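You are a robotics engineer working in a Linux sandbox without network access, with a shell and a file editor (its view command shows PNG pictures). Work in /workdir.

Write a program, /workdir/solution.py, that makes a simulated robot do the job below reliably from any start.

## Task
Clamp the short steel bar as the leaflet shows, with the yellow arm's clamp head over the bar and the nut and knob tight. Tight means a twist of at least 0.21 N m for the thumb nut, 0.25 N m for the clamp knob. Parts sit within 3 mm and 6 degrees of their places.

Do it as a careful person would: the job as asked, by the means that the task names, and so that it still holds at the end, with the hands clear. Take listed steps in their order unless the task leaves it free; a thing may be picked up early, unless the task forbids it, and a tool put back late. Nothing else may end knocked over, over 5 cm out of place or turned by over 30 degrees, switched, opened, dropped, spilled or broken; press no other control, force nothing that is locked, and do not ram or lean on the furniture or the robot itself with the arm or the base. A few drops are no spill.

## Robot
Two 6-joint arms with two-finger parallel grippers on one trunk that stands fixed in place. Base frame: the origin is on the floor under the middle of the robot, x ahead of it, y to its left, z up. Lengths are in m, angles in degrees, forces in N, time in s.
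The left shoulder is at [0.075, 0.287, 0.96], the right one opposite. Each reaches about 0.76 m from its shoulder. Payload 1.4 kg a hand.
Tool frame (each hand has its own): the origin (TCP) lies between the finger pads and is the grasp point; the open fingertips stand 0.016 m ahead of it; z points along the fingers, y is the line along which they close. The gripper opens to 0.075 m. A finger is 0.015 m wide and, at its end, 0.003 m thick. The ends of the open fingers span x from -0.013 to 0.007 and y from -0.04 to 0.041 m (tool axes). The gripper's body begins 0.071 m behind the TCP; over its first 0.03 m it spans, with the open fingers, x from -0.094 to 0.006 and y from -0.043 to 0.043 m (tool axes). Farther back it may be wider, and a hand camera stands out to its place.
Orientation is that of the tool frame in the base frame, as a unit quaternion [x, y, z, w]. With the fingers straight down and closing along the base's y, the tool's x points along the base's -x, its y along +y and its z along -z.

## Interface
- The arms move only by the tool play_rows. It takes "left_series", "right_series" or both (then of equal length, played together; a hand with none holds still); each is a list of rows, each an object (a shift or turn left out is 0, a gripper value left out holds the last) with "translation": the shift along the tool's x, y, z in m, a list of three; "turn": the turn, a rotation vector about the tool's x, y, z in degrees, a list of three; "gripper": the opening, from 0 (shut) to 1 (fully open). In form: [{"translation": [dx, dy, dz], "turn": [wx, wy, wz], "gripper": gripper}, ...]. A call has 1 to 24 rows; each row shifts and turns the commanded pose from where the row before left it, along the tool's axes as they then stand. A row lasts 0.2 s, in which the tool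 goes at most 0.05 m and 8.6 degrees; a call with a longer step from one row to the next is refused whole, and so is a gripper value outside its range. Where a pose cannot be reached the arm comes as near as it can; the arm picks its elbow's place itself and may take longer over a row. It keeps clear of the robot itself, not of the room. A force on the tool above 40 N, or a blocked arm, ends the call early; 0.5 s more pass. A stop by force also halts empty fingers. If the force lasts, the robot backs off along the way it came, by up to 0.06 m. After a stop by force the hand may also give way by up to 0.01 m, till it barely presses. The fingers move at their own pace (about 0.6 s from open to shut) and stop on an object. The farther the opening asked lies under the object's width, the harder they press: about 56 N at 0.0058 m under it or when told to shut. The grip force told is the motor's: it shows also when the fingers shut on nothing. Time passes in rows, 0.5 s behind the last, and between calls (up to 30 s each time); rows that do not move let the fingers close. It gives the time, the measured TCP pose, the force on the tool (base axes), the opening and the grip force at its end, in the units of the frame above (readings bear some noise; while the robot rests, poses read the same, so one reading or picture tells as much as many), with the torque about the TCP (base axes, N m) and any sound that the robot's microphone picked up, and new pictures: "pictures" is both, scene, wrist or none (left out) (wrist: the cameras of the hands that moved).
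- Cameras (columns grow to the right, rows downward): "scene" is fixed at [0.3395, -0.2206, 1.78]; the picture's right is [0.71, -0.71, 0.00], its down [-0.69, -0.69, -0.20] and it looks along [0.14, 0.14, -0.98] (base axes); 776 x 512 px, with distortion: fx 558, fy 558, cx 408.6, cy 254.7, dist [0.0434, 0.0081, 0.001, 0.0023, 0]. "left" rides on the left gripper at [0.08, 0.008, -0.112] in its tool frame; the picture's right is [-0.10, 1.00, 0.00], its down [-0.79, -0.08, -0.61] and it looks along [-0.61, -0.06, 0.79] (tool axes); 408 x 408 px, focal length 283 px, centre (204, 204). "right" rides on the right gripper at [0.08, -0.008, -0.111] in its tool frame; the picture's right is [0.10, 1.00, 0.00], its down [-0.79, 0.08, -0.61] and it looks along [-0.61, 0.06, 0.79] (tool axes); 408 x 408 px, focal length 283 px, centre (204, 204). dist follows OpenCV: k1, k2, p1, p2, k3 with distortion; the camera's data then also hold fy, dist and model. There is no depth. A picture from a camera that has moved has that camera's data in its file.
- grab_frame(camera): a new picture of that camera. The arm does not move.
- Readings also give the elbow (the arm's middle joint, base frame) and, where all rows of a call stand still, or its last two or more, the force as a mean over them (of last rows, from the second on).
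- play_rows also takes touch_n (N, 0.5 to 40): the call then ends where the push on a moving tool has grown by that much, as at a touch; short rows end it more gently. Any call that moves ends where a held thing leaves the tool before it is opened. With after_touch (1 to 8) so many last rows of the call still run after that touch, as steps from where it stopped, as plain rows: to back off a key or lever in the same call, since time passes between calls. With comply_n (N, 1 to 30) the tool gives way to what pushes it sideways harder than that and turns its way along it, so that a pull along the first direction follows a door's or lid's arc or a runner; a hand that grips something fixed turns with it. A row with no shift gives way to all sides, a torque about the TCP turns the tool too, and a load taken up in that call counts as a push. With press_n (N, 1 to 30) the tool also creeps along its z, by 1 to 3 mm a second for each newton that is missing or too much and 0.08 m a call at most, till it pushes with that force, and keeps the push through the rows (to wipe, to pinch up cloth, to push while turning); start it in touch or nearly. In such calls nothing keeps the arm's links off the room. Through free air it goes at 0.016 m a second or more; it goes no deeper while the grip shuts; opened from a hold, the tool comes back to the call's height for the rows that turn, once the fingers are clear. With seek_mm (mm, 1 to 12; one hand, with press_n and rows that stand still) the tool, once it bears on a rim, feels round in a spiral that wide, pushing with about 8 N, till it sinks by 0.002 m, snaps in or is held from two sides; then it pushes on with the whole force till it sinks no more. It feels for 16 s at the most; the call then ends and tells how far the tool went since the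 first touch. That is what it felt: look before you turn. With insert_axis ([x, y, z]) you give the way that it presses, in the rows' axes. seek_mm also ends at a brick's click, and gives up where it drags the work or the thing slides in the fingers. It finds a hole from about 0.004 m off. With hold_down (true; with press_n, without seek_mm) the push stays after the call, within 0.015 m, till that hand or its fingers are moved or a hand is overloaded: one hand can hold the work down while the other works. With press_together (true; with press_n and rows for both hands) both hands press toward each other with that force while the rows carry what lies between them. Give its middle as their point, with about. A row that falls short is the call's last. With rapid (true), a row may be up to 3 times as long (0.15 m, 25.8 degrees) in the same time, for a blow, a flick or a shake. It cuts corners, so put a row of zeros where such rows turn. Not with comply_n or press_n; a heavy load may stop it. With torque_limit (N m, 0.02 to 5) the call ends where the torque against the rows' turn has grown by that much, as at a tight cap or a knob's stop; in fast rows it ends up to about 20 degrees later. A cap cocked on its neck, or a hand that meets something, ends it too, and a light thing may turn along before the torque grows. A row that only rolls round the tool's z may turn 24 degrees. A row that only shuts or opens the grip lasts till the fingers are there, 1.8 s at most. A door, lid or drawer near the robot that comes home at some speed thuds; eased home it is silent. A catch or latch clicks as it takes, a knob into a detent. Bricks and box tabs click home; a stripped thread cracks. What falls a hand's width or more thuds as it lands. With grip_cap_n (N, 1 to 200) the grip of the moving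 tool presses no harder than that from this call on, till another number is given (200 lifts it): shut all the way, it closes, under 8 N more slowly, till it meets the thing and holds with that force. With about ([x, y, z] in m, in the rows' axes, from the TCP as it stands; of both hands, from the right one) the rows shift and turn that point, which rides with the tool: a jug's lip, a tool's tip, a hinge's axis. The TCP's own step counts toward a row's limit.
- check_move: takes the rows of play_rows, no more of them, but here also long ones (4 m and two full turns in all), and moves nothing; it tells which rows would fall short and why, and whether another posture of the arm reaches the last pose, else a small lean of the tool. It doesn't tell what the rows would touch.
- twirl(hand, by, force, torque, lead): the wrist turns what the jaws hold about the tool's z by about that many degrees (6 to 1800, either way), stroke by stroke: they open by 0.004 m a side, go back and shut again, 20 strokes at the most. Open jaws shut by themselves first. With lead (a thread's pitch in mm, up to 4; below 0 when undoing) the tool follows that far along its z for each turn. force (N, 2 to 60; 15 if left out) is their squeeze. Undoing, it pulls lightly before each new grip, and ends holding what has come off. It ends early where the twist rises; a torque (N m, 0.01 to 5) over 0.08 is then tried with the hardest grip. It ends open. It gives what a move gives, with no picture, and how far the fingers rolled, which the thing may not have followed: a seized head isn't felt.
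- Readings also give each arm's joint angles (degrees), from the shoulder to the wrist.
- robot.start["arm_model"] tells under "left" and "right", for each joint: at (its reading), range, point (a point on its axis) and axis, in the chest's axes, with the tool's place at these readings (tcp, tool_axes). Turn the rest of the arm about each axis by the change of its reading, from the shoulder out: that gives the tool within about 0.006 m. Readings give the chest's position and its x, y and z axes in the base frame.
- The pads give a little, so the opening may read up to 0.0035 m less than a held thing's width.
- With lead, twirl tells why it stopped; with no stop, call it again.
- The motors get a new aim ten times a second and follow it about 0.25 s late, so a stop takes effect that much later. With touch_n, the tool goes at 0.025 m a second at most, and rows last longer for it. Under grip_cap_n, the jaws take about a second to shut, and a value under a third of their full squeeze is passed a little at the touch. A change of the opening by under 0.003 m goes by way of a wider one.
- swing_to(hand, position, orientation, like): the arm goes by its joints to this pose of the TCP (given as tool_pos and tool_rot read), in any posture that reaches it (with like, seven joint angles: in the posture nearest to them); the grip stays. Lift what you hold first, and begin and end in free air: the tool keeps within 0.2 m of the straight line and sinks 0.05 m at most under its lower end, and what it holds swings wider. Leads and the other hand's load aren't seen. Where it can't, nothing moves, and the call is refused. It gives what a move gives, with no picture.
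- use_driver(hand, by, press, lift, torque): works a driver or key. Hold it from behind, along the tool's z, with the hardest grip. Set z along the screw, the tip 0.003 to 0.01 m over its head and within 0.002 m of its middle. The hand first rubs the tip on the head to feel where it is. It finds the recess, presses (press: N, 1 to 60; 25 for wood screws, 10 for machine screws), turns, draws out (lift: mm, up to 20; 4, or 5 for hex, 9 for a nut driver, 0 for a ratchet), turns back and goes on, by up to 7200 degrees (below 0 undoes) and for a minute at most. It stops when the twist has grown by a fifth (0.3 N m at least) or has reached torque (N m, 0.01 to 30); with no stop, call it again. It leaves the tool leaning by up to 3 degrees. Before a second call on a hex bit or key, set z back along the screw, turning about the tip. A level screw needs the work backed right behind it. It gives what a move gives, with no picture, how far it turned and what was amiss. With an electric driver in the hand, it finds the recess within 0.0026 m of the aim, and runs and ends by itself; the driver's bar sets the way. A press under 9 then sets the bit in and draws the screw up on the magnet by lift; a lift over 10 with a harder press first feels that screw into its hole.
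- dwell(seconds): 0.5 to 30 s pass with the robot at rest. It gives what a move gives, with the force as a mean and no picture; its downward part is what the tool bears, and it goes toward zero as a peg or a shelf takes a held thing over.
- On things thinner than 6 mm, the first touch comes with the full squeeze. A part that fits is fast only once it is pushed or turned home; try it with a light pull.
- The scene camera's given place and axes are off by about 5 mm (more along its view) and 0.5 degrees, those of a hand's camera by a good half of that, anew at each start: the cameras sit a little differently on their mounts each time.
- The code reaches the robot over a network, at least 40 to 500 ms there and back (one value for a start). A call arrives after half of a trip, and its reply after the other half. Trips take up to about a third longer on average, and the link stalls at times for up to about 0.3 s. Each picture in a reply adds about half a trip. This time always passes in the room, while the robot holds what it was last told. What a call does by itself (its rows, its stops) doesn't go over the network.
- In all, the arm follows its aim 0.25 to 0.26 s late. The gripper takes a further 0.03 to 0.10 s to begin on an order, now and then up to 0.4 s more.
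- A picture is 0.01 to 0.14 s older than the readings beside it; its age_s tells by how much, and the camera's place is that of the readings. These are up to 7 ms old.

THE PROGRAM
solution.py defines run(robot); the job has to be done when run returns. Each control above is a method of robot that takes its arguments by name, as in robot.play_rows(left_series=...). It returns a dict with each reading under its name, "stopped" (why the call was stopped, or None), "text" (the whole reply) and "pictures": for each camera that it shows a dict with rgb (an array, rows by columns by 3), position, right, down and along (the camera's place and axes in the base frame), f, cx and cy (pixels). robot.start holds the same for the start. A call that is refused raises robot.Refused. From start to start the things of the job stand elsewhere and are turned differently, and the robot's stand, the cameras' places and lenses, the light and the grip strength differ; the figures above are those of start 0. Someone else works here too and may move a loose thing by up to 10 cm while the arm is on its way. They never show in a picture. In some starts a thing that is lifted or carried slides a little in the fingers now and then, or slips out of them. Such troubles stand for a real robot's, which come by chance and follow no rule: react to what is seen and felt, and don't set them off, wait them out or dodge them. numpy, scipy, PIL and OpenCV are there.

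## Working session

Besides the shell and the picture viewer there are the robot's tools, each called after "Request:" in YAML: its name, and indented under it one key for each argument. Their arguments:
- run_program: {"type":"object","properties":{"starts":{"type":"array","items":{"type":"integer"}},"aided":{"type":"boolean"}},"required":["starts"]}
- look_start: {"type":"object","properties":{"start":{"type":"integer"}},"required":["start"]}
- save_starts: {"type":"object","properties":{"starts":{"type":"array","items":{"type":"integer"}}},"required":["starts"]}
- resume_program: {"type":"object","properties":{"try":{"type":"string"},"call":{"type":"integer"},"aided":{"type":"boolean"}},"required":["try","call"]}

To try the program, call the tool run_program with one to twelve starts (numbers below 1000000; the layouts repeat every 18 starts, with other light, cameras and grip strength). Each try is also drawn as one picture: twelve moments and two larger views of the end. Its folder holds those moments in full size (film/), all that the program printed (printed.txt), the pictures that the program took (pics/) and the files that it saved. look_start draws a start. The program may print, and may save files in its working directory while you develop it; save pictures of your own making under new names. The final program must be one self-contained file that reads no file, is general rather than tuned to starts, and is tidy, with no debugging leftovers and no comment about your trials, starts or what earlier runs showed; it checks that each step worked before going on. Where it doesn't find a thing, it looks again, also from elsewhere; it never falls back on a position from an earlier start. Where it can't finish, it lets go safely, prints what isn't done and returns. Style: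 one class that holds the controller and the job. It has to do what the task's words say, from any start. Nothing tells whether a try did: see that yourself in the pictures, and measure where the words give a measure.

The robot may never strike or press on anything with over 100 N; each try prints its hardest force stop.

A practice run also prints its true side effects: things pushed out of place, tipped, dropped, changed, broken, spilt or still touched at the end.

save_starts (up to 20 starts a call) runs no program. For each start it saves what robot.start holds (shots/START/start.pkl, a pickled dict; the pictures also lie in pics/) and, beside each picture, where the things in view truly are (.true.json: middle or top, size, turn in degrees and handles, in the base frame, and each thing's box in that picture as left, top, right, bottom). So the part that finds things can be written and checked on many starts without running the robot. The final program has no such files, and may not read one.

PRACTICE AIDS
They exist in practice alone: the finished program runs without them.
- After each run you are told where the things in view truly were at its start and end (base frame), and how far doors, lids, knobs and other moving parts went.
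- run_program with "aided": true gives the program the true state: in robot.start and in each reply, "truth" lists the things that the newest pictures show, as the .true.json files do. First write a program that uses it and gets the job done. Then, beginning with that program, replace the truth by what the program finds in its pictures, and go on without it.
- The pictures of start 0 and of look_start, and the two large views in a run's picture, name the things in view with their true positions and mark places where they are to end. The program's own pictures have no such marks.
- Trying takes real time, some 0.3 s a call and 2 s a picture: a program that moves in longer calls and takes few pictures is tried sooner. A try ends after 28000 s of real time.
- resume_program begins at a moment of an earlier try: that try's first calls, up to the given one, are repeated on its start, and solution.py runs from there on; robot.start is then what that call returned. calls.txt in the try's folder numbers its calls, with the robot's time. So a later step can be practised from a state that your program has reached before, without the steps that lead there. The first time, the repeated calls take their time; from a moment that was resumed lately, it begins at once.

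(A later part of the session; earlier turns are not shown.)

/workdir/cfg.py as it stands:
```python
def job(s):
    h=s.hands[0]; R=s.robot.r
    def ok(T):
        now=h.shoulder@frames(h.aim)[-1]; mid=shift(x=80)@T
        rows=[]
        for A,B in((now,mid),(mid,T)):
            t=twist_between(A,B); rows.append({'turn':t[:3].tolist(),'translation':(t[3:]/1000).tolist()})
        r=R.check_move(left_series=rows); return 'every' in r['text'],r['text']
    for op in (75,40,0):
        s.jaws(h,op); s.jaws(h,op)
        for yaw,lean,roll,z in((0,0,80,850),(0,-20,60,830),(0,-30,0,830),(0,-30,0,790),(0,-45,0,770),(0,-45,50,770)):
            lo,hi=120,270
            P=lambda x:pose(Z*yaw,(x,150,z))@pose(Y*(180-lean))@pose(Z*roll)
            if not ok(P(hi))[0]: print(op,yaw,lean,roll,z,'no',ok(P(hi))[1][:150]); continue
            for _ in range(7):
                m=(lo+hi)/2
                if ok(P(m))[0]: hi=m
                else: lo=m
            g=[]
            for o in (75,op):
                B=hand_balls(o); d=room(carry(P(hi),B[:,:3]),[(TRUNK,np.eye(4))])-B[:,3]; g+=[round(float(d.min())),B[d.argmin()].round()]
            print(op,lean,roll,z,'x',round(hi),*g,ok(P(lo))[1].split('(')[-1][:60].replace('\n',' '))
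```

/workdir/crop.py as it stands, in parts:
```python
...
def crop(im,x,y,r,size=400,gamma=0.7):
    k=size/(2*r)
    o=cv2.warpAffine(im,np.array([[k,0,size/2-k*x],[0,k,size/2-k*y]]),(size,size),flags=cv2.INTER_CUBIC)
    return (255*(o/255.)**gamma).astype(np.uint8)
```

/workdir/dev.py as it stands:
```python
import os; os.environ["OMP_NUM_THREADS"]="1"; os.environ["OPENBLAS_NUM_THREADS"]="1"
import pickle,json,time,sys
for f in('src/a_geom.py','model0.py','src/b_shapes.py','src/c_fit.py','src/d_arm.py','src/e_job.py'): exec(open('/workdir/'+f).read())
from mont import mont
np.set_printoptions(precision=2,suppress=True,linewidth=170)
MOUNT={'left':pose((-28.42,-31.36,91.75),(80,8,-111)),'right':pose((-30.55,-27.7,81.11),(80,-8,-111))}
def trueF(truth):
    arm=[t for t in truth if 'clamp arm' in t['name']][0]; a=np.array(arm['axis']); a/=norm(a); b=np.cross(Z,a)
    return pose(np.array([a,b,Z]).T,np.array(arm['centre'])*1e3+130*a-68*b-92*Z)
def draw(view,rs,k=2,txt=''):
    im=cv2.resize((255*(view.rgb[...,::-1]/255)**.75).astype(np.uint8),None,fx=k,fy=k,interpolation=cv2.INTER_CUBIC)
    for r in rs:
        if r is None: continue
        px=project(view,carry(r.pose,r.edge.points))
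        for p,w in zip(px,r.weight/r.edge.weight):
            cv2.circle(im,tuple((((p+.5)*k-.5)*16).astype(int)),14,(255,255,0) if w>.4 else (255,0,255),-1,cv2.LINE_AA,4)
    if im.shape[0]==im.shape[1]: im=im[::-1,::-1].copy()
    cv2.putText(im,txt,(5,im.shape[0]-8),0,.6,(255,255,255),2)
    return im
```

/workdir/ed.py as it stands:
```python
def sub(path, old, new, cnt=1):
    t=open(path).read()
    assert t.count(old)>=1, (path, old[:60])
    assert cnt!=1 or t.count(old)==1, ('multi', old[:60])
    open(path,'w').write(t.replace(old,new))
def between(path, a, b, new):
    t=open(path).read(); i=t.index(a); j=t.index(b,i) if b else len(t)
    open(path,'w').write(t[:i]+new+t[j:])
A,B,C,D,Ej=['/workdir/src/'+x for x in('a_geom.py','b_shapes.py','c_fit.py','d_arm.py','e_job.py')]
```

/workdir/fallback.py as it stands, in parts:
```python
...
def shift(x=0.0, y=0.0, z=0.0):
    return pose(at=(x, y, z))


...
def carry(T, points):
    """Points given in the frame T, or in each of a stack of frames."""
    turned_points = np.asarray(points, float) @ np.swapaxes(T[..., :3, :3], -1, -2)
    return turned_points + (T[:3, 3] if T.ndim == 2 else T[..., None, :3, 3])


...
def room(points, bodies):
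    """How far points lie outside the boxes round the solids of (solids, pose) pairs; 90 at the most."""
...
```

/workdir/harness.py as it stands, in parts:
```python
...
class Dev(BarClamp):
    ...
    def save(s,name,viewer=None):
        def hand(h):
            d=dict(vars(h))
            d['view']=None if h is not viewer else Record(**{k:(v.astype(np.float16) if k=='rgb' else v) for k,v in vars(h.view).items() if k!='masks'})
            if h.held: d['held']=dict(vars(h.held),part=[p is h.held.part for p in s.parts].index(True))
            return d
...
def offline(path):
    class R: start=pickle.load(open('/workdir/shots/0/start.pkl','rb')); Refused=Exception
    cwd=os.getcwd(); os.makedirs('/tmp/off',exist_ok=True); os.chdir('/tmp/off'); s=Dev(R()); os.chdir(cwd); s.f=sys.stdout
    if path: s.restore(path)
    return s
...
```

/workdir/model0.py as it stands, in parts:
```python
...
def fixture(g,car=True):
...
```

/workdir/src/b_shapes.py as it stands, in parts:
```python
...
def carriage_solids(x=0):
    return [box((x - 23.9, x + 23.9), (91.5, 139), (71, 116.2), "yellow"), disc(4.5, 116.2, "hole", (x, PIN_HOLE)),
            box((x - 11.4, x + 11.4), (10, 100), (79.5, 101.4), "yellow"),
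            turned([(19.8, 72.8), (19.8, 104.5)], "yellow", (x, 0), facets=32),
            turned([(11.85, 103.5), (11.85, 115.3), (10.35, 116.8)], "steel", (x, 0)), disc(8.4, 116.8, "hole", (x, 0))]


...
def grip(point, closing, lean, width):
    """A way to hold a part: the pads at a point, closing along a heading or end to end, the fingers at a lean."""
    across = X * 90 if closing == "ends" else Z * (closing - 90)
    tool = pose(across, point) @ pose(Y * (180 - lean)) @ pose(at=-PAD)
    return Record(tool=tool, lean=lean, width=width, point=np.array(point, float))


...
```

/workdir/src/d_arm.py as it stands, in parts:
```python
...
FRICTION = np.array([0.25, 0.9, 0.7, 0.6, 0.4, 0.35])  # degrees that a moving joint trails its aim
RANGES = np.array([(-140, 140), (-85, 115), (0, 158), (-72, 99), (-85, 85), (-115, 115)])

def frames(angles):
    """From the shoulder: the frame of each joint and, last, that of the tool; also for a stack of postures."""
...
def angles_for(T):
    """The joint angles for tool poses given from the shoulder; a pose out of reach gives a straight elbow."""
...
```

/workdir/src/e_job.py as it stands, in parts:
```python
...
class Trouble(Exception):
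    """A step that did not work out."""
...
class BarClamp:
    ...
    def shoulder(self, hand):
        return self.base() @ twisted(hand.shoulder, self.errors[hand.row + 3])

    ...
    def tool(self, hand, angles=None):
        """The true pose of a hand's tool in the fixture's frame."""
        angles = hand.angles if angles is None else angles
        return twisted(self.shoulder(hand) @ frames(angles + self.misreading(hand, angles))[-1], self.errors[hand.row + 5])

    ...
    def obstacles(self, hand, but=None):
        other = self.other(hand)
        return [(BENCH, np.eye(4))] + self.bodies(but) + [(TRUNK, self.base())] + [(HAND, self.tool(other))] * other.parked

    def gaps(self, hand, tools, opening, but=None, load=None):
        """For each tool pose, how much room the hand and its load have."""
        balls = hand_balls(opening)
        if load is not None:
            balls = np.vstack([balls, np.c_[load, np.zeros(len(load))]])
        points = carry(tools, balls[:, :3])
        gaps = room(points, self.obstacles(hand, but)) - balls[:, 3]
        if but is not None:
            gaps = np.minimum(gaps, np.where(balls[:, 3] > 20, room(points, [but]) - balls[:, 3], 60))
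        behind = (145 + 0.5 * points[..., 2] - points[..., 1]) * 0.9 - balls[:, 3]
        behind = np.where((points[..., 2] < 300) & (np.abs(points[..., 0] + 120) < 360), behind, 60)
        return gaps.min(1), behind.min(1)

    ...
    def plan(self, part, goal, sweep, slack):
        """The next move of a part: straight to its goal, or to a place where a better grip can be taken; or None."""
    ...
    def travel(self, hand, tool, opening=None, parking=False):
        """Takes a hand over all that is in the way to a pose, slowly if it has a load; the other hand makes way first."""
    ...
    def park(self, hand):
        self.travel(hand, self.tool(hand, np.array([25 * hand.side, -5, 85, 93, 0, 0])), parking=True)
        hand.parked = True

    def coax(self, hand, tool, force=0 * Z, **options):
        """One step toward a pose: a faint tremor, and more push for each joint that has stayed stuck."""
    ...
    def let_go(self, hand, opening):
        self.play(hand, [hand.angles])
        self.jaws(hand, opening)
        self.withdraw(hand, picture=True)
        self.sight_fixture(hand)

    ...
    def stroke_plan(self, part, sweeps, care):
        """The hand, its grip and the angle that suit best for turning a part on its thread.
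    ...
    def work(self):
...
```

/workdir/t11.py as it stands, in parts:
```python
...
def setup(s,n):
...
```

```bash
cd /workdir && for d in runs/045*; do echo $d; grep -E "^ *cinch #|<cinch" $d/out.txt | sed -E 's/.*M \[ *(\S+) +(\S+) +(\S+) *\] F.*hd (.*)/\3(\4)/; s/ *<cinch (.*)/ \1\n/' | tr '\n' ' ' | sed 's/True/True\n/g' | sed -E 's/.*(.{250})$/\1/'; done 2>/dev/null | head -60
```

```text
runs/045_start416
0.12(-172.1) 0.1(-175.0) 0.05(-178.6) 0.29(178.6) 0.36(175.5) 0.44(172.2) 0.52(168.9) 0.59(165.9) 0.66(163.5)  True
171.0) 0.43(-172.1) 0.37(-174.0) 0.38(-176.3) 0.46(-179.3) 0.44(177.3) 0.45(173.3) 0.5(169.7) 0.5(166.3) 0.52(163.0) 0.54(159.6)  False 0.1s  0.27(-170.2) 0.38(-170.6) 0.45(-171.2) 0.51(-172.2) 0.56(-173.5) 0.57(-175.3) 0.61(-177.7) 0.61(179.4)  True
 0.1s  runs/045_start417
0.24(178.7) 0.27(177.5) 0.32(175.8) 0.42(173.7) 0.27(170.6) 0.21(166.2) 0.15(160.5) 0.28(155.4) 0.47(151.7) 0.54(148.2)  False 0.1s  0.31(179.6) 0.46(179.3) 0.52(178.8) 0.65(178.2) 0.65(177.0)  True
32.5) 0.27(129.1) 0.32(125.7) 0.34(121.5) 0.38(117.1) 0.38(112.6) 0.39(108.3)  False 0.1s  0.34(139.5) 0.35(138.8) 0.39(137.4) 0.37(135.3) 0.4(133.0) 0.4(130.3) 0.49(127.0) 0.51(123.6) 0.49(120.3) 0.52(116.9) 0.53(113.6) 0.59(110.4) 0.59(107.4)  True
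 0.3s  runs/045_start420
0.24(-170.9) 0.32(-172.2) 0.4(-173.8) 0.44(-175.4) 0.48(-177.7) 0.52(-180.0) 0.61(177.5) 0.64(175.2)  True
171.3) 0.35(-172.6) 0.33(-174.4) 0.42(-176.7) 0.41(-179.9) 0.42(176.8) 0.4(172.8) 0.46(169.0) 0.5(165.2) 0.53(161.6) 0.57(158.3)  False 0.1s  0.34(-170.1) 0.35(-170.6) 0.46(-171.2) 0.53(-172.0) 0.55(-173.7) 0.55(-175.6) 0.64(-177.8) 0.62(179.3)  True
 0.1s  runs/045_start421
0.31(-170.8) 0.32(-171.8) 0.34(-173.2) 0.39(-175.4) 0.45(-177.6) 0.5(-179.9) 0.57(177.6) 0.7(175.2) 0.71(173.1)  True
173.0) 0.51(-174.8) 0.46(-177.4) 0.44(179.6) 0.43(176.4) 0.47(172.8) 0.51(169.1) 0.49(165.8) 0.59(162.3) 0.57(158.9)  False 0.3s  0.38(-170.2) 0.41(-170.6) 0.44(-171.3) 0.53(-172.5) 0.55(-174.0) 0.58(-175.9) 0.58(-178.1) 0.68(179.2) 0.68(176.6)  True
 0.1s  runs/045_start422
0.23(-170.7) 0.34(-171.7) 0.43(-173.1) 0.43(-175.1) 0.43(-177.4) 0.49(-179.7) 0.57(177.6) 0.66(175.3) 0.7(173.3)  True
(-176.5) 0.44(-179.9) 0.43(177.0) 0.42(173.4) 0.45(169.9) 0.45(166.3) 0.45(162.9) 0.49(160.0)  False 0.2s  0.19(-170.4) 0.33(-170.8) 0.38(-171.4) 0.44(-172.3) 0.52(-174.0) 0.5(-176.1) 0.52(-178.6) 0.51(178.6) 0.53(175.9) 0.61(173.3) 0.62(170.9)  True
 0.1s  runs/045_start423
0.26(-170.9) 0.35(-171.9) 0.35(-173.2) 0.38(-175.1) 0.46(-177.3) 0.51(-179.7) 0.57(177.7) 0.68(175.3) 0.76(173.5)  True
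-171.7) 0.35(-173.1) 0.42(-175.0) 0.41(-177.7) 0.42(179.3) 0.42(175.8) 0.48(172.2) 0.49(168.7) 0.5(165.4) 0.51(162.0) 0.54(158.8)  False 0.1s  0.36(-170.4) 0.43(-170.9) 0.49(-171.8) 0.53(-172.8) 0.53(-174.7) 0.53(-176.7) 0.61(-179.2) 0.6(178.2)  True
 0.1s  runs/045_start424
0.05(-172.6) -0.07(-176.6) 0.15(-179.6) 0.32(177.5) 0.37(174.7) 0.44(171.7) 0.56(168.5) 0.65(165.5) 0.7(162.9)  True
2.5) 0.41(-164.2) 0.39(-166.8) 0.43(-169.6) 0.46(-172.7) 0.47(-176.1) 0.5(-179.3) 0.5(177.0) 0.45(173.4) 0.52(170.3) 0.53(167.2)  False 0.1s  0.3(-160.4) 0.38(-161.0) 0.42(-162.3) 0.42(-163.7) 0.53(-165.4) 0.56(-167.5) 0.59(-169.9) 0.61(-172.4)  True
 0.1s  runs/045_start427
runs/045_start428
0.17(-171.3) 0.22(-173.2) 0.11(-176.8) 0.03(178.8) 0.3(175.2) 0.38(171.5) 0.46(168.2) 0.58(164.9) 0.59(161.8) 0.68(159.4)  True
e 0.1s  0.32(-170.6) 0.34(-171.5) 0.37(-172.9) 0.4(-174.9) 0.4(-177.3) 0.44(179.8) 0.47(176.3) 0.45(172.7) 0.49(169.2) 0.48(165.8) 0.53(162.6) 0.54(159.6)  False 0.1s  0.31(-170.2) 0.43(-170.7) 0.52(-171.5) 0.57(-172.5) 0.59(-174.1) 0.6(-175.8)  True
 0.1s  runs/045_start429
0.26(-170.7) 0.34(-171.7) 0.42(-172.9) 0.41(-174.6) 0.46(-176.6) 0.52(-179.0) 0.55(178.2) 0.43(174.3) 0.3(169.4) 0.07(163.3) 0.41(159.3)  False 0.1s  0.36(-170.4) 0.48(-170.6) 0.55(-171.1) 0.57(-171.8) 0.69(-172.8) 0.66(-174.0)  True
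32(-179.0) 0.35(177.6) 0.34(173.7) 0.37(169.5) 0.43(165.5) 0.42(161.6) 0.44(157.7)  False 0.1s  0.32(-170.3) 0.38(-171.0) 0.41(-171.8) 0.48(-173.1) 0.46(-175.2) 0.48(-177.5) 0.5(179.9) 0.53(176.7) 0.53(173.5) 0.58(170.7) 0.63(167.7) 0.61(164.7)  True
 0.1s  runs/045_start430
0.24(179.3) 0.34(178.4) 0.36(177.0) 0.39(175.1) 0.46(173.0) 0.51(170.8) 0.59(168.3) 0.55(165.2) 0.42(161.2) 0.3(156.2) 0.1(150.3) 0.43(146.2)  False 0.3s  0.35(179.8) 0.44(179.6) 0.5(179.3) 0.6(178.7) 0.69(178.0)  True
.6) 0.36(177.5) 0.39(175.7) 0.45(173.3) 0.41(170.6) 0.48(167.5) 0.49(163.9) 0.48(160.7) 0.54(157.6) 0.54(154.6) 0.55(151.8) 0.61(149.0)  False 0.2s  0.37(179.6) 0.39(179.1) 0.49(178.5) 0.53(177.5) 0.61(176.0) 0.57(174.3) 0.59(172.1) 0.65(169.7)  True
 0.1s  runs/045_start431
0.29(-170.6) 0.32(-172.0) 0.3(-173.8) 0.4(-175.5) 0.46(-177.6) 0.53(-179.8) 0.58(177.7) 0.7(175.3) 0.7(173.4)  True
41(164.7) 0.39(161.3) 0.29(158.2)  False 0.3s  0.26(-170.1) 0.28(-170.5) 0.34(-170.9) 0.41(-171.8) 0.41(-173.2) 0.41(-175.4) 0.46(-177.8) 0.43(179.6) 0.46(176.6) 0.53(173.7) 0.52(171.1) 0.63(168.6) 0.54(165.8) 0.42(163.1) 0.6(160.8) 0.58(158.5)  True
 0.2s  
```

```bash
cd /workdir && grep -c "leant" runs/0[34]*/replies.txt | grep -v ":0"; grep -H "leant" runs/04*/out.txt | cut -c1-200 | head -30; grep -h "hardest press" runs/04*/replies.txt | sort | uniq -c; grep -H "other arm" runs/04*/out.txt | cut -c1-250
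```

```text
runs/043_start304/replies.txt:22
runs/043_start304/out.txt:   #114 the right forearm leant on something, up to 11 N
runs/043_start304/out.txt:    #115 the right forearm leant on something, up to 17 N
runs/043_start304/out.txt:    #116 the right forearm leant on something, up to 18 N
runs/043_start304/out.txt:    #117 the right forearm leant on something, up to 20 N
runs/043_start304/out.txt:    #118 the right forearm leant on something, up to 28 N
runs/043_start304/out.txt:    #119 the right forearm leant on something, up to 32 N | hardest press of base, trunk or arm so far: 32 N
runs/043_start304/out.txt:   #121 the right forearm leant on something, up to 32 N | hardest press of base, trunk or arm so far: 32 N
runs/043_start304/out.txt:   #122 the right forearm leant on something, up to 27 N | hardest press of base, trunk or arm so far: 32 N
runs/043_start304/out.txt:   #123 the right forearm leant on something, up to 29 N | hardest press of base, trunk or arm so far: 32 N
runs/043_start304/out.txt:   #124 the right forearm leant on something, up to 31 N | hardest press of base, trunk or arm so far: 32 N
runs/043_start304/out.txt:   #125 the right forearm leant on something, up to 34 N | hardest press of base, trunk or arm so far: 33 N
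runs/043_start304/out.txt:   #127 the right forearm leant on something, up to 32 N | hardest press of base, trunk or arm so far: 33 N
runs/043_start304/out.txt:   #128 the right forearm leant on something, up to 29 N | hardest press of base, trunk or arm so far: 33 N
runs/043_start304/out.txt:   #129 the right forearm leant on something, up to 28 N | hardest press of base, trunk or arm so far: 33 N
runs/043_start304/out.txt:   #130 the right forearm leant on something, up to 32 N | hardest press of base, trunk or arm so far: 33 N
runs/043_start304/out.txt:   #131 the right forearm leant on something, up to 33 N | hardest press of base, trunk or arm so far: 33 N
runs/043_start304/out.txt:   #133 the right forearm leant on something, up to 33 N | hardest press of base, trunk or arm so far: 33 N
runs/043_start304/out.txt:   #134 the right forearm leant on something, up to 27 N | hardest press of base, trunk or arm so far: 33 N
runs/043_start304/out.txt:   #135 the right forearm leant on something, up to 29 N | hardest press of base, trunk or arm so far: 33 N
runs/043_start304/out.txt:   #136 the right forearm leant on something, up to 32 N | hardest press of base, trunk or arm so far: 33 N
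runs/043_start304/out.txt:   #137 the right forearm leant on something, up to 33 N | hardest press of base, trunk or arm so far: 33 N
runs/043_start304/out.txt:   #139 the right forearm leant on something, up to 33 N | hardest press of base, trunk or arm so far: 33 N
      5 hardest press of base, trunk or arm so far: 32 N
    113 hardest press of base, trunk or arm so far: 33 N
runs/044_start316/out.txt:     #161 left hand out of reach, approached as far as the arm can: row 18 (row 18: the arm would meet the other arm; short by 0.016 m and 1.0 degrees)
```

```bash
cd /workdir && grep -n -B22 -A6 "#114 the right forearm" runs/043_start304/out.txt | cut -c1-170; grep -A14 "^# 119 " runs/043_start304/replies.txt | grep right_ ; grep -B12 -A8 "#161 left" runs/044_start316/out.txt | cut -c1-170
```

```text
213-  settle True @89 [-0.3 -0.7  0.9]
214-  #90 play_rows {'grip_cap_n': 200} <142.4 -104.5 18.6 y-92 t50> F [-0.5  1.4  1.7] w63.9  
215-  >lift right @90
216-    load <138.7 -82.3 55.3 y33 t89> inhand [-0.   0.1 -0.  -0.5 -0.2 -0.8] w63.9 true [137. -96.  54.] y-147 t89 err [1.3 0.7 1.5]
217-  <lift True 0.5s
218- <pick True 5.0s
219- >insert right <0.0 -94.0 12.0 y180 t0> mouths=[35 14] short=0 @91
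220-  travel @92 right <-4.5 -94.1 93.9 y0 t40> True
221-   fix fit(0.76 131) tool moved [ 0.2 -0.   0.3]
222-   load <-3.2 -99.1 61.9 y179 t1> inhand [ 0.1  0.7 -0.2 -0.8 -0.1 -0.5] w63.9 true [ -3. -97.  76.] y-1 t2 err [ 0.1 -1.9 -1.1]
223-  >poise right <0.0 -94.0 50.0 y180 t0> @92
224-   settle False @101 [-0.2 -1.3 -2.1]
225-    fix fit(0.74 125) tool moved [-0.5  0.1 -0.1]
226-    load <-0.8 -96.7 46.8 y180 t1> inhand [ 0.1  0.7 -0.2 -0.7 -0.2 -0.5] w63.9 true [ -1. -95.  61.] y0 t2 err [ 0.3 -1.6 -1.2]
227-   settle False @110 [-0.8 -0.4 -1.1]
228-  >sink right <0.0 -94.0 12.0 y180 t0> 35 @110
229-   scrub True 0 steps @111 depth 32.6 [-0.9  0.1 25.8]
230-   >bear right <-0.9 -93.9 40.0 y180 t0> @111
231-     fix fit(0.75 111) tool moved [0.5 0.2 0.3]
232-     load <-0.6 -95.0 33.7 y180 t1> inhand [ 0.1  0.2 -0.  -0.6 -0.2 -0.6] w63.9 true [  0. -93.  48.] y0 t2 err [-0.4 -1.9 -1.3]
233-  <sink <-0.6 -95.0 12.0 y180 t0> 0.8s
234-  >sink right <-0.6 -95.0 12.0 y180 t0> 14 @113
235:   #114 the right forearm leant on something, up to 11 N
236-   scrub True 0 steps @114 depth 11.6 [0.4 2.7 8.7]
237-   >bear right <-0.3 -92.3 19.0 y180 t0> @114
238-    #115 the right forearm leant on something, up to 17 N
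239-    #116 the right forearm leant on something, up to 18 N
240-    #117 the right forearm leant on something, up to 20 N
241-    #118 the right forearm leant on something, up to 28 N
# 119 play_rows {"right_series": [{"turn": [-0.811567078241437, -0.27495073612369975, -0.8292369158041437], "translation": [-0.0033970400404613557, 0.0034363259987100323, 0.0019669352877064055]}, {"turn": [0.9986957591811514, -0.4743961205902425, 0.8834464854310076], "translation": [0.0008243630984938264, -0.006250345183886793, -0.0018633276680144774]}, {"turn": [-0.4289644468725019, 0.2023333722980699, -0.378046213416296], "translation": [-0.0003240367076142689, 0.0026986816119550098, 0.0007695213785995634]}], "pictures": "none"} 
right_tool_pos: [0.2836, -0.4157, 0.7857]
right_tool_rot: [-0.659, 0.668, -0.246, -0.242]
right_wrist_force: [-16.0, -12.2, 14.4]
right_moment: [-0.12, -0.62, 0.16]
right_width: 0.0639
  #155 play_rows {'grip_cap_n': 200} <-217.7 -46.4 21.3 y-90 t10> F [1.5 2.1 1.1] w32.2  
  >lift right @155
    #157 play_rows {'grip_cap_n': 200} <-221.1 -47.3 22.4 y-90 t9> F [-1.2  0.6 -0.5] w56.8  
   fix fit(0.64 54) tool moved [-1.7 -0.1 -0.9]
  spot steel bar [-214.  -45.   13.] u0 ev24.1; [-217.  -49.   20.] u0 ev7.9;
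   = steel bar <-214.5 -44.7 0.3 y-1 t0> up0 sh0.45 cov0.93 ev24 true [-214.  -44.   12.] y-1 t33 err [-0.5 -0.7  0.8]
 >search steel bar @158
  >identify steel bar @158
   >look_at [-214.5  -44.7   12.8] 200 scan=False bearing=16.37 @158
       #159 play_rows  <-224.0 -47.0 23.9 y-91 t6> F [-0.3  0.3 -2.4] w57.9 stopped in row 5 (right hand): the force on the tool passed its limit at 40 N (the readings ar
        #160 swing_to  <-224.1 -47.3 23.2 y-90 t6> F [0.2 0.2 0.8] w57.9  
      travel @160 right <75.8 -204.4 283.5 y-115 t8> False
     #161 left hand out of reach, approached as far as the arm can: row 18 (row 18: the arm would meet the other arm; short by 0.016 m and 1.0 degrees)
      #162 swing_to  <-332.5 -33.3 235.9 y-142 t27> F [ 3.7 -3.   2.3] w75.2  
    travel @162 left <-233.3 -61.5 90.3 y-157 t30> False
     fix fit(0.37 188) tool moved [0.9 0.3 0.6]
   <look_at left 1.3s
   >look_at [-214.5  -44.7   12.8] 200 scan=False bearing=76.32 @163
      travel @164 left <-720.9 -207.0 286.0 y-62 t9> True
     #165 play_rows  <-235.4 -38.9 45.1 y-93 t22> F [-2.5 -1.   2.2] w57.9 stopped in row 8 (right hand): the force on the tool passed its limit at 40 N (the readings are
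      #166 swing_to  <-233.1 -42.1 39.3 y-93 t21> F [ 5.3  4.  -1.5] w57.9  
```

```bash
cd /workdir && ls runs/043_start304/film; python3 - <<'E'
from harness import *
import glob
f=sorted(glob.glob('runs/043_start304/ck/v01[12]*'))
print(f)
s=offline(f[2]); h=s.hands[1]
ch=s.shoulder(h)@frames(h.angles); print(h.angles, ch[:,:3,3].round(0), s.fixture.round(2))
E
```

```text
00_0s.png
01_28s.png
02_49s.png
03_75s.png
04_113s.png
05_147s.png
06_196s.png
07_243s.png
08_308s.png
09_393s.png
10_469s.png
11_572s.png
['runs/043_start304/ck/v0113r.pkl', 'runs/043_start304/ck/v0120r.pkl', 'runs/043_start304/ck/v0126r.pkl']
[  6.5   28.84 131.66  25.03  40.09 -80.05] [[-120. -318.  222.]
 [-122. -298.  222.]
 [-135. -174.  455.]
 [-144.  -88.  218.]
 [-143.  -94.  144.]
 [-143.  -94.  144.]
 [  -2.  -96.   46.]] [[  -0.01    1.      0.    367.94]
 [  -1.     -0.01    0.   -429.36]
 [   0.      0.      1.    740.  ]
 [   0.      0.      0.      1.  ]]
```

```bash
cd /workdir && grep -A1 "^# 11[49] \|^# 139 " runs/043_start304/replies.txt | grep clock; python3 -c "
from PIL import Image
a=Image.open('/workdir/runs/043_start304/film/06_196s.png'); b=Image.open('/workdir/runs/043_start304/film/07_243s.png'); print(a.size)
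im=Image.new('RGB',(a.width*2,a.height)); im.paste(a,(0,0)); im.paste(b,(a.width,0)); im.save('/workdir/v/a.png')"
```

```text
 clock: 290.7
 clock: 296.7
 clock: 320.1
(640, 400)
```

View /workdir/v/a.png

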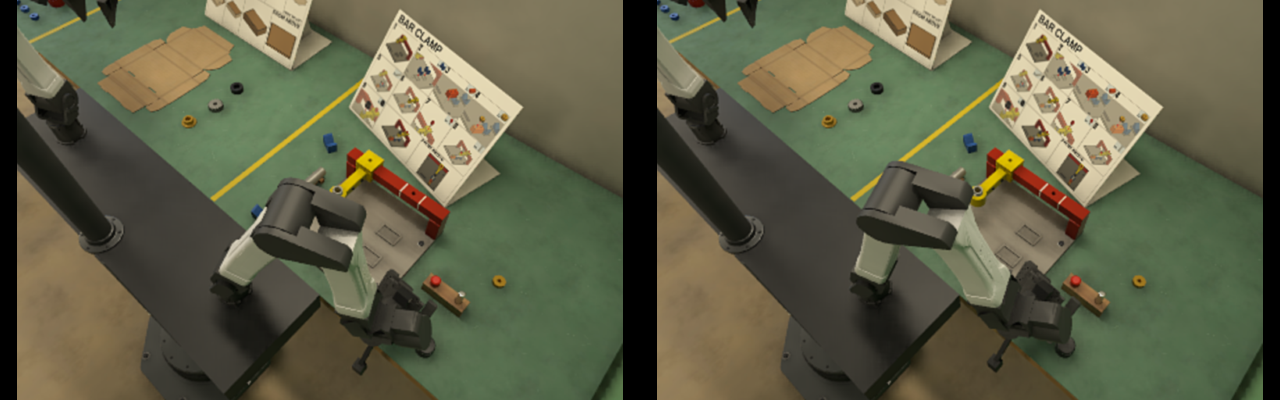

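```bash
cd /workdir && python3 -c "
from PIL import Image
a=Image.open('/workdir/runs/043_start304/film/08_308s.png').crop((150,100,550,400)).resize((1200,900),Image.LANCZOS); a=a.point(lambda v:255*(v/255)**.6); a.save('/workdir/v/a.png')"; ls runs/045_start420/ runs/045_start420/film; cat start0/pics/000_scene.json | head -c 600
```

```text
runs/045_start420/:
calls.txt
ck
dbg
film
film.png
out.txt
pics
printed.txt
replies.txt
solution.py

runs/045_start420/film:
00_0s.png
01_38s.png
02_80s.png
03_120s.png
04_171s.png
05_241s.png
06_390s.png
07_539s.png
08_703s.png
09_824s.png
10_971s.png
11_1089s.png
{"position": [0.3395, -0.2206, 1.78], "right": [0.7086, -0.7057, 0.0], "down": [-0.692, -0.6948, -0.196], "along": [0.1383, 0.1389, -0.9806], "f": 558.0, "cx": 408.6, "cy": 254.7, "fy": 558.0, "dist": [0.0434, 0.0081, 0.001, 0.0023, 0], "model": "radial", "age_s": 0.132}
```

View /workdir/v/a.png

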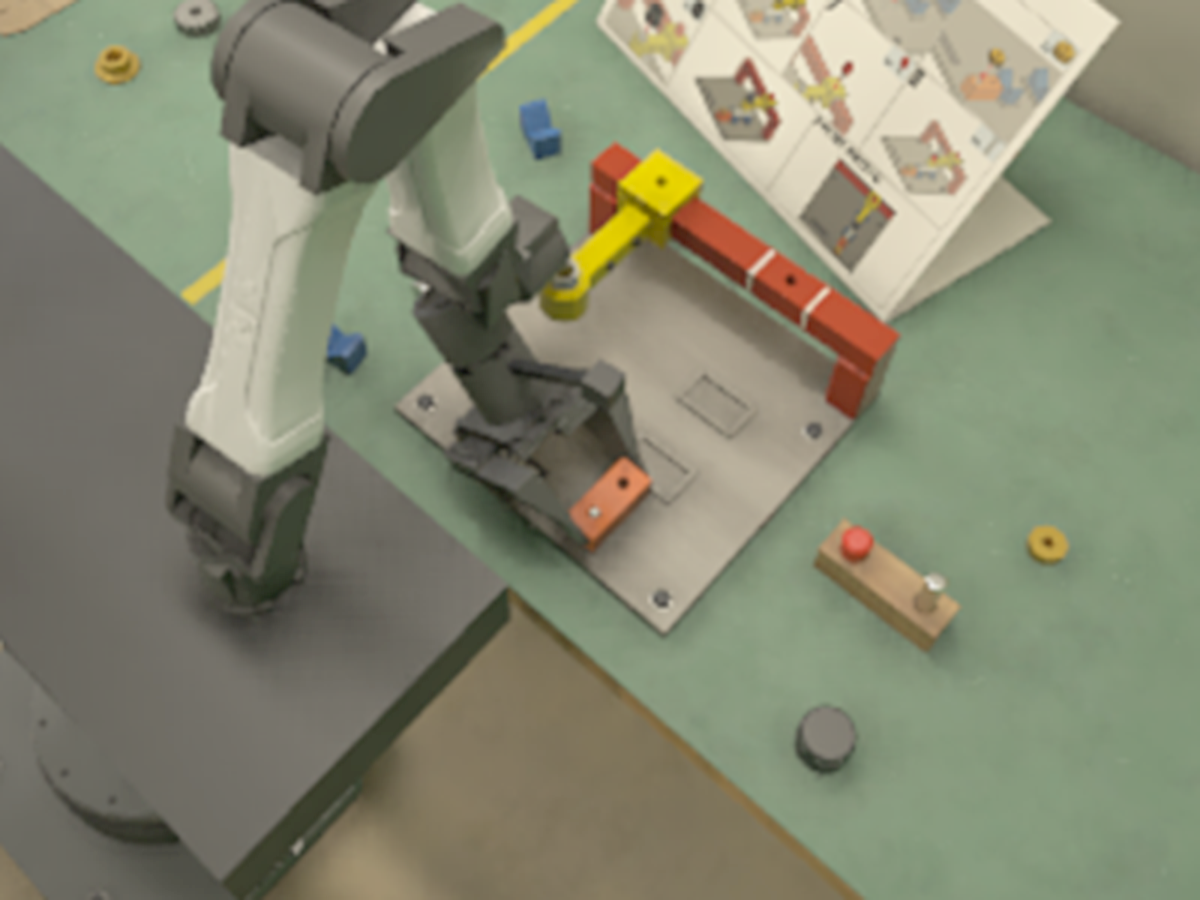

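```bash
cd /workdir && python3 - <<'E'
from harness import *
s=offline('runs/043_start304/ck/v0120r.pkl'); h=s.hands[1]
ch=s.shoulder(h)@frames(h.angles); print(ch[4].round(2))
print('head in link4',carry(inv(ch[4]),np.array([[-131,-12,116.8],[-131,0,116.8],[-131,-20,104]])))
E
cat > t44.py <<'E'
from t11 import *
# the plans of a whole job on each layout
for n in map(int,sys.argv[1:]):
    F=setup(s,n); o=f'{n:2d} '; s.station=PARKED; s.carriage=None
    for h in s.hands: h.parked=False
    for p in s.parts: p.seated=False
    far,near,stop,nut,bar,pin,ram,knob,*_=s.parts
    for p,goal,sw in((far,shift(0,38,12),0),(near,shift(0,-38,12),0),(stop,shift(0,-94,12),0),(nut,shift(0,STUD,45.4),80),(bar,shift(0,-2,VEES),0),(pin,shift(0,PIN_HOLE,86.2),0),(ram,shift(0,0,62.4),0),(knob,shift(0,0,113.6),80)):
        if p is pin: s.frame=FIXTURE+carriage_solids(0)
        if p.pose is None: o+='| ?'
        else:
            m=BarClamp.plan(s,p,goal,sw,22) or BarClamp.plan(s,p,goal,sw,15)
            o+='| none' if m is None else f'|{m.hand.name[0]}{m.grip.lean} {m.cost:.1f}{"" if m.direct else "r"}'
        p.pose,p.seated=goal,True
        if sw:
            for a in(((40,60,90,120,150,160),.5),((30,),15)):
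                k=BarClamp.stroke_plan(s,p,*a); o+=f' [{k.hand.name[0]}{k.sweep} {k.cost:.1f}]'
    print(o,flush=True)
E
(python3 t44.py 0 1 2 3 4 5 6 7 8 > /tmp/a0 & python3 t44.py 9 10 11 12 13 14 15 16 17 > /tmp/a1; wait); cat /tmp/a0 /tmp/a1
```

```text
[[   0.1    -0.99    0.01 -143.42]
 [  -0.99   -0.1    -0.09  -93.53]
 [   0.09   -0.     -1.    147.25]
 [   0.      0.      0.      1.  ]]
head in link4 [[-82.19 -20.83  23.22]
 [-94.08 -22.08  22.15]
 [-75.42 -19.96  36.68]]
 0 |r30 3.1|r-15 4.2|l-5 8.4r|r20 1.4 [r160 2.4] [r30 11.6]|r25 1.5|r50 5.8|r40 4.6|r40 3.0 [r120 4.6] [r30 15.4]
 1 |l20 3.8|r20 4.1|l-20 4.7r|r15 1.1 [r160 2.6] [r30 11.7]|r-150 2.3|r55 6.9|r45 5.0| none [l90 5.6] [l30 17.5]
 2 |r35 3.7|l-30 10.3r|l15 7.0r|r55 8.1 [r160 2.4] [r30 11.5]|r-160 1.4|r45 5.3|r35 3.9|r25 1.7 [r120 4.2] [r30 14.6]
 3 |l-15 4.3|l5 2.4|l5 1.5|r35 2.7 [l160 2.6] [l30 11.9]|l-175 1.1|l40 4.8|l55 6.7|l50 5.5 [l150 3.8] [l30 13.5]
 4 |r-15 6.3r|r20 2.0|r40 4.0|r25 2.0 [r160 2.4] [r30 11.5]|r-160 1.4|r45 5.3|r35 3.9| none [r120 4.2] [r30 14.6]
 5 |r25 4.3|l-20 11.4r|l-25 5.5r|r45 5.2 [r160 2.4] [r30 11.5]|r-160 1.4|r45 5.3|r35 3.9|r25 1.7 [r120 4.2] [r30 14.6]
 6 |l-15 6.9r|l20 4.0|l15 5.2r|r10 0.9 [r160 2.4] [r30 11.5]|r-160 1.4|r45 5.3|r35 3.9|r40 3.3 [r120 4.2] [r30 14.6]
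 7 |r-15 6.5r|r15 3.0|l0 4.3r|r50 7.4 [r160 2.4] [r30 11.5]|r-160 1.4|r45 5.3|r35 3.9|r25 1.7 [r120 4.2] [r30 14.6]
 8 |l0 6.7r|l20 15.6|l-10 4.4r|r10 0.9 [r160 2.6] [r30 11.7]|r-150 2.3|r55 6.9|r45 5.0|r35 3.0 [l90 5.6] [l30 17.5]
 9 |r20 3.1|r0 1.1|r25 2.6|r20 1.9 [r160 2.4] [r30 11.7]|r-165 0.7|r30 3.1|r15 1.7|r15 0.7 [r160 2.4] [r30 11.6]
10 |r0 1.2|r10 1.3|r0 0.6|r25 2.7 [r160 2.4] [r30 11.7]|r-165 0.7|r30 3.1|r15 1.7|r5 0.9 [r160 2.4] [r30 11.6]
11 |l20 3.5|l15 4.9|l-30 9.2r|r15 1.0 [r160 2.4] [r30 11.5]|r-160 1.4|r45 5.3|r35 3.9|r50 4.5 [r120 4.2] [r30 14.6]
12 |r40 3.8|r0 5.7| ?|r30 2.8 [r160 2.4] [r30 11.6]|r25 1.5|r50 5.8|r40 4.6|r30 2.0 [r120 4.6] [r30 15.4]
13 |r40 5.9|l-25 14.6r|l0 4.3r|r35 3.0 [r160 2.4] [r30 11.5]|r-160 1.4|r45 5.3|r35 3.9| none [r120 4.2] [r30 14.6]
14 |r0 1.0|r0 0.8|r35 8.3r|r25 3.0 [r160 2.6] [r30 11.9]|r5 0.3|r20 2.2|r10 1.4|r5 0.3 [r160 2.3] [r30 11.5]
15 |l-15 6.3r|l-35 7.5r|r40 4.5|r15 1.0 [r160 2.4] [r30 11.5]|r-160 1.4|r45 5.3|r35 3.9|r50 7.3 [r120 4.2] [r30 14.6]
16 |r0 1.9|r10 8.5|r-5 0.7|r-20 3.9 [r160 2.7] [r30 12.3]|r-180 0.2|r15 1.6|r10 1.4|r5 0.3 [r160 2.2] [r30 11.5]
17 |l20 3.8|r20 4.7|l-10 4.6r|r15 1.1 [r160 2.6] [r30 11.7]|r-150 2.3|r55 6.9|r45 5.0|r55 6.5 [l90 5.6] [l30 17.5]
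```

```bash
cd /workdir && python3 - <<'E'
from ed import *
sub(D,'''RANGES = ''','''MOTOR = np.array([(-64, 0, 0, 40)])  # a ball round the motor that juts out of the wrist, in the fifth joint's frame
RANGES = ''')
sub(Ej,'''        points = carry(tools, balls[:, :3])
        gaps = room(points, self.obstacles(hand, but)) - balls[:, 3]
''','''        wrists = self.shoulder(hand) @ frames(angles_for(inv(self.shoulder(hand)) @ tools))[4]
        points = np.concatenate([carry(tools, balls[:, :3]), carry(wrists, MOTOR[:, :3])], 1)
        balls = np.vstack([balls, MOTOR])
        gaps = room(points, self.obstacles(hand, but)) - balls[:, 3]
''')
E
(python3 t44.py 0 1 2 3 4 5 6 7 8 > /tmp/b0 & python3 t44.py 9 10 11 12 13 14 15 16 17 > /tmp/b1; wait); cat /tmp/a0 /tmp/a1 > /tmp/a; cat /tmp/b0 /tmp/b1 > /tmp/b; diff /tmp/a /tmp/b
```

```text
12c12
< 11 |l20 3.5|l15 4.9|l-30 9.2r|r15 1.0 [r160 2.4] [r30 11.5]|r-160 1.4|r45 5.3|r35 3.9|r50 4.5 [r120 4.2] [r30 14.6]
---
> 11 |l20 3.5|l15 4.9|l-30 9.9r|r15 1.0 [r160 2.4] [r30 11.5]|r-160 1.4|r45 5.3|r35 3.9|r50 4.5 [r120 4.2] [r30 14.6]
```

```bash
cd /workdir && python3 - <<'E'
from ed import *
between(Ej,'    def park(self','    def coax(self','''    def park(self, hand):
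        """Takes an empty hand out of the way; one that catches on something opens and tries again."""
        for _ in range(3):
            if self.travel(hand, self.tool(hand, np.array([25 * hand.side, -5, 85, 93, 0, 0])), parking=True):
                hand.parked = True
                return
            self.let_go(hand, 75)
        raise Trouble(f"the {hand.name} hand does not come clear")

''')
E
cat > cfg.py <<'E'
def job(s):
    s.work()
E
python3 -c "
for l in (13,15,13,15,0,1,4,5,11,12,2,7): pass
print([18*25+13,18*25+15,18*26+13,18*26+15]+[18*25+l for l in (0,1,4,5,11,12,2,7)])"
```

```text
[463, 465, 481, 483, 450, 451, 454, 455, 461, 462, 452, 457]
```

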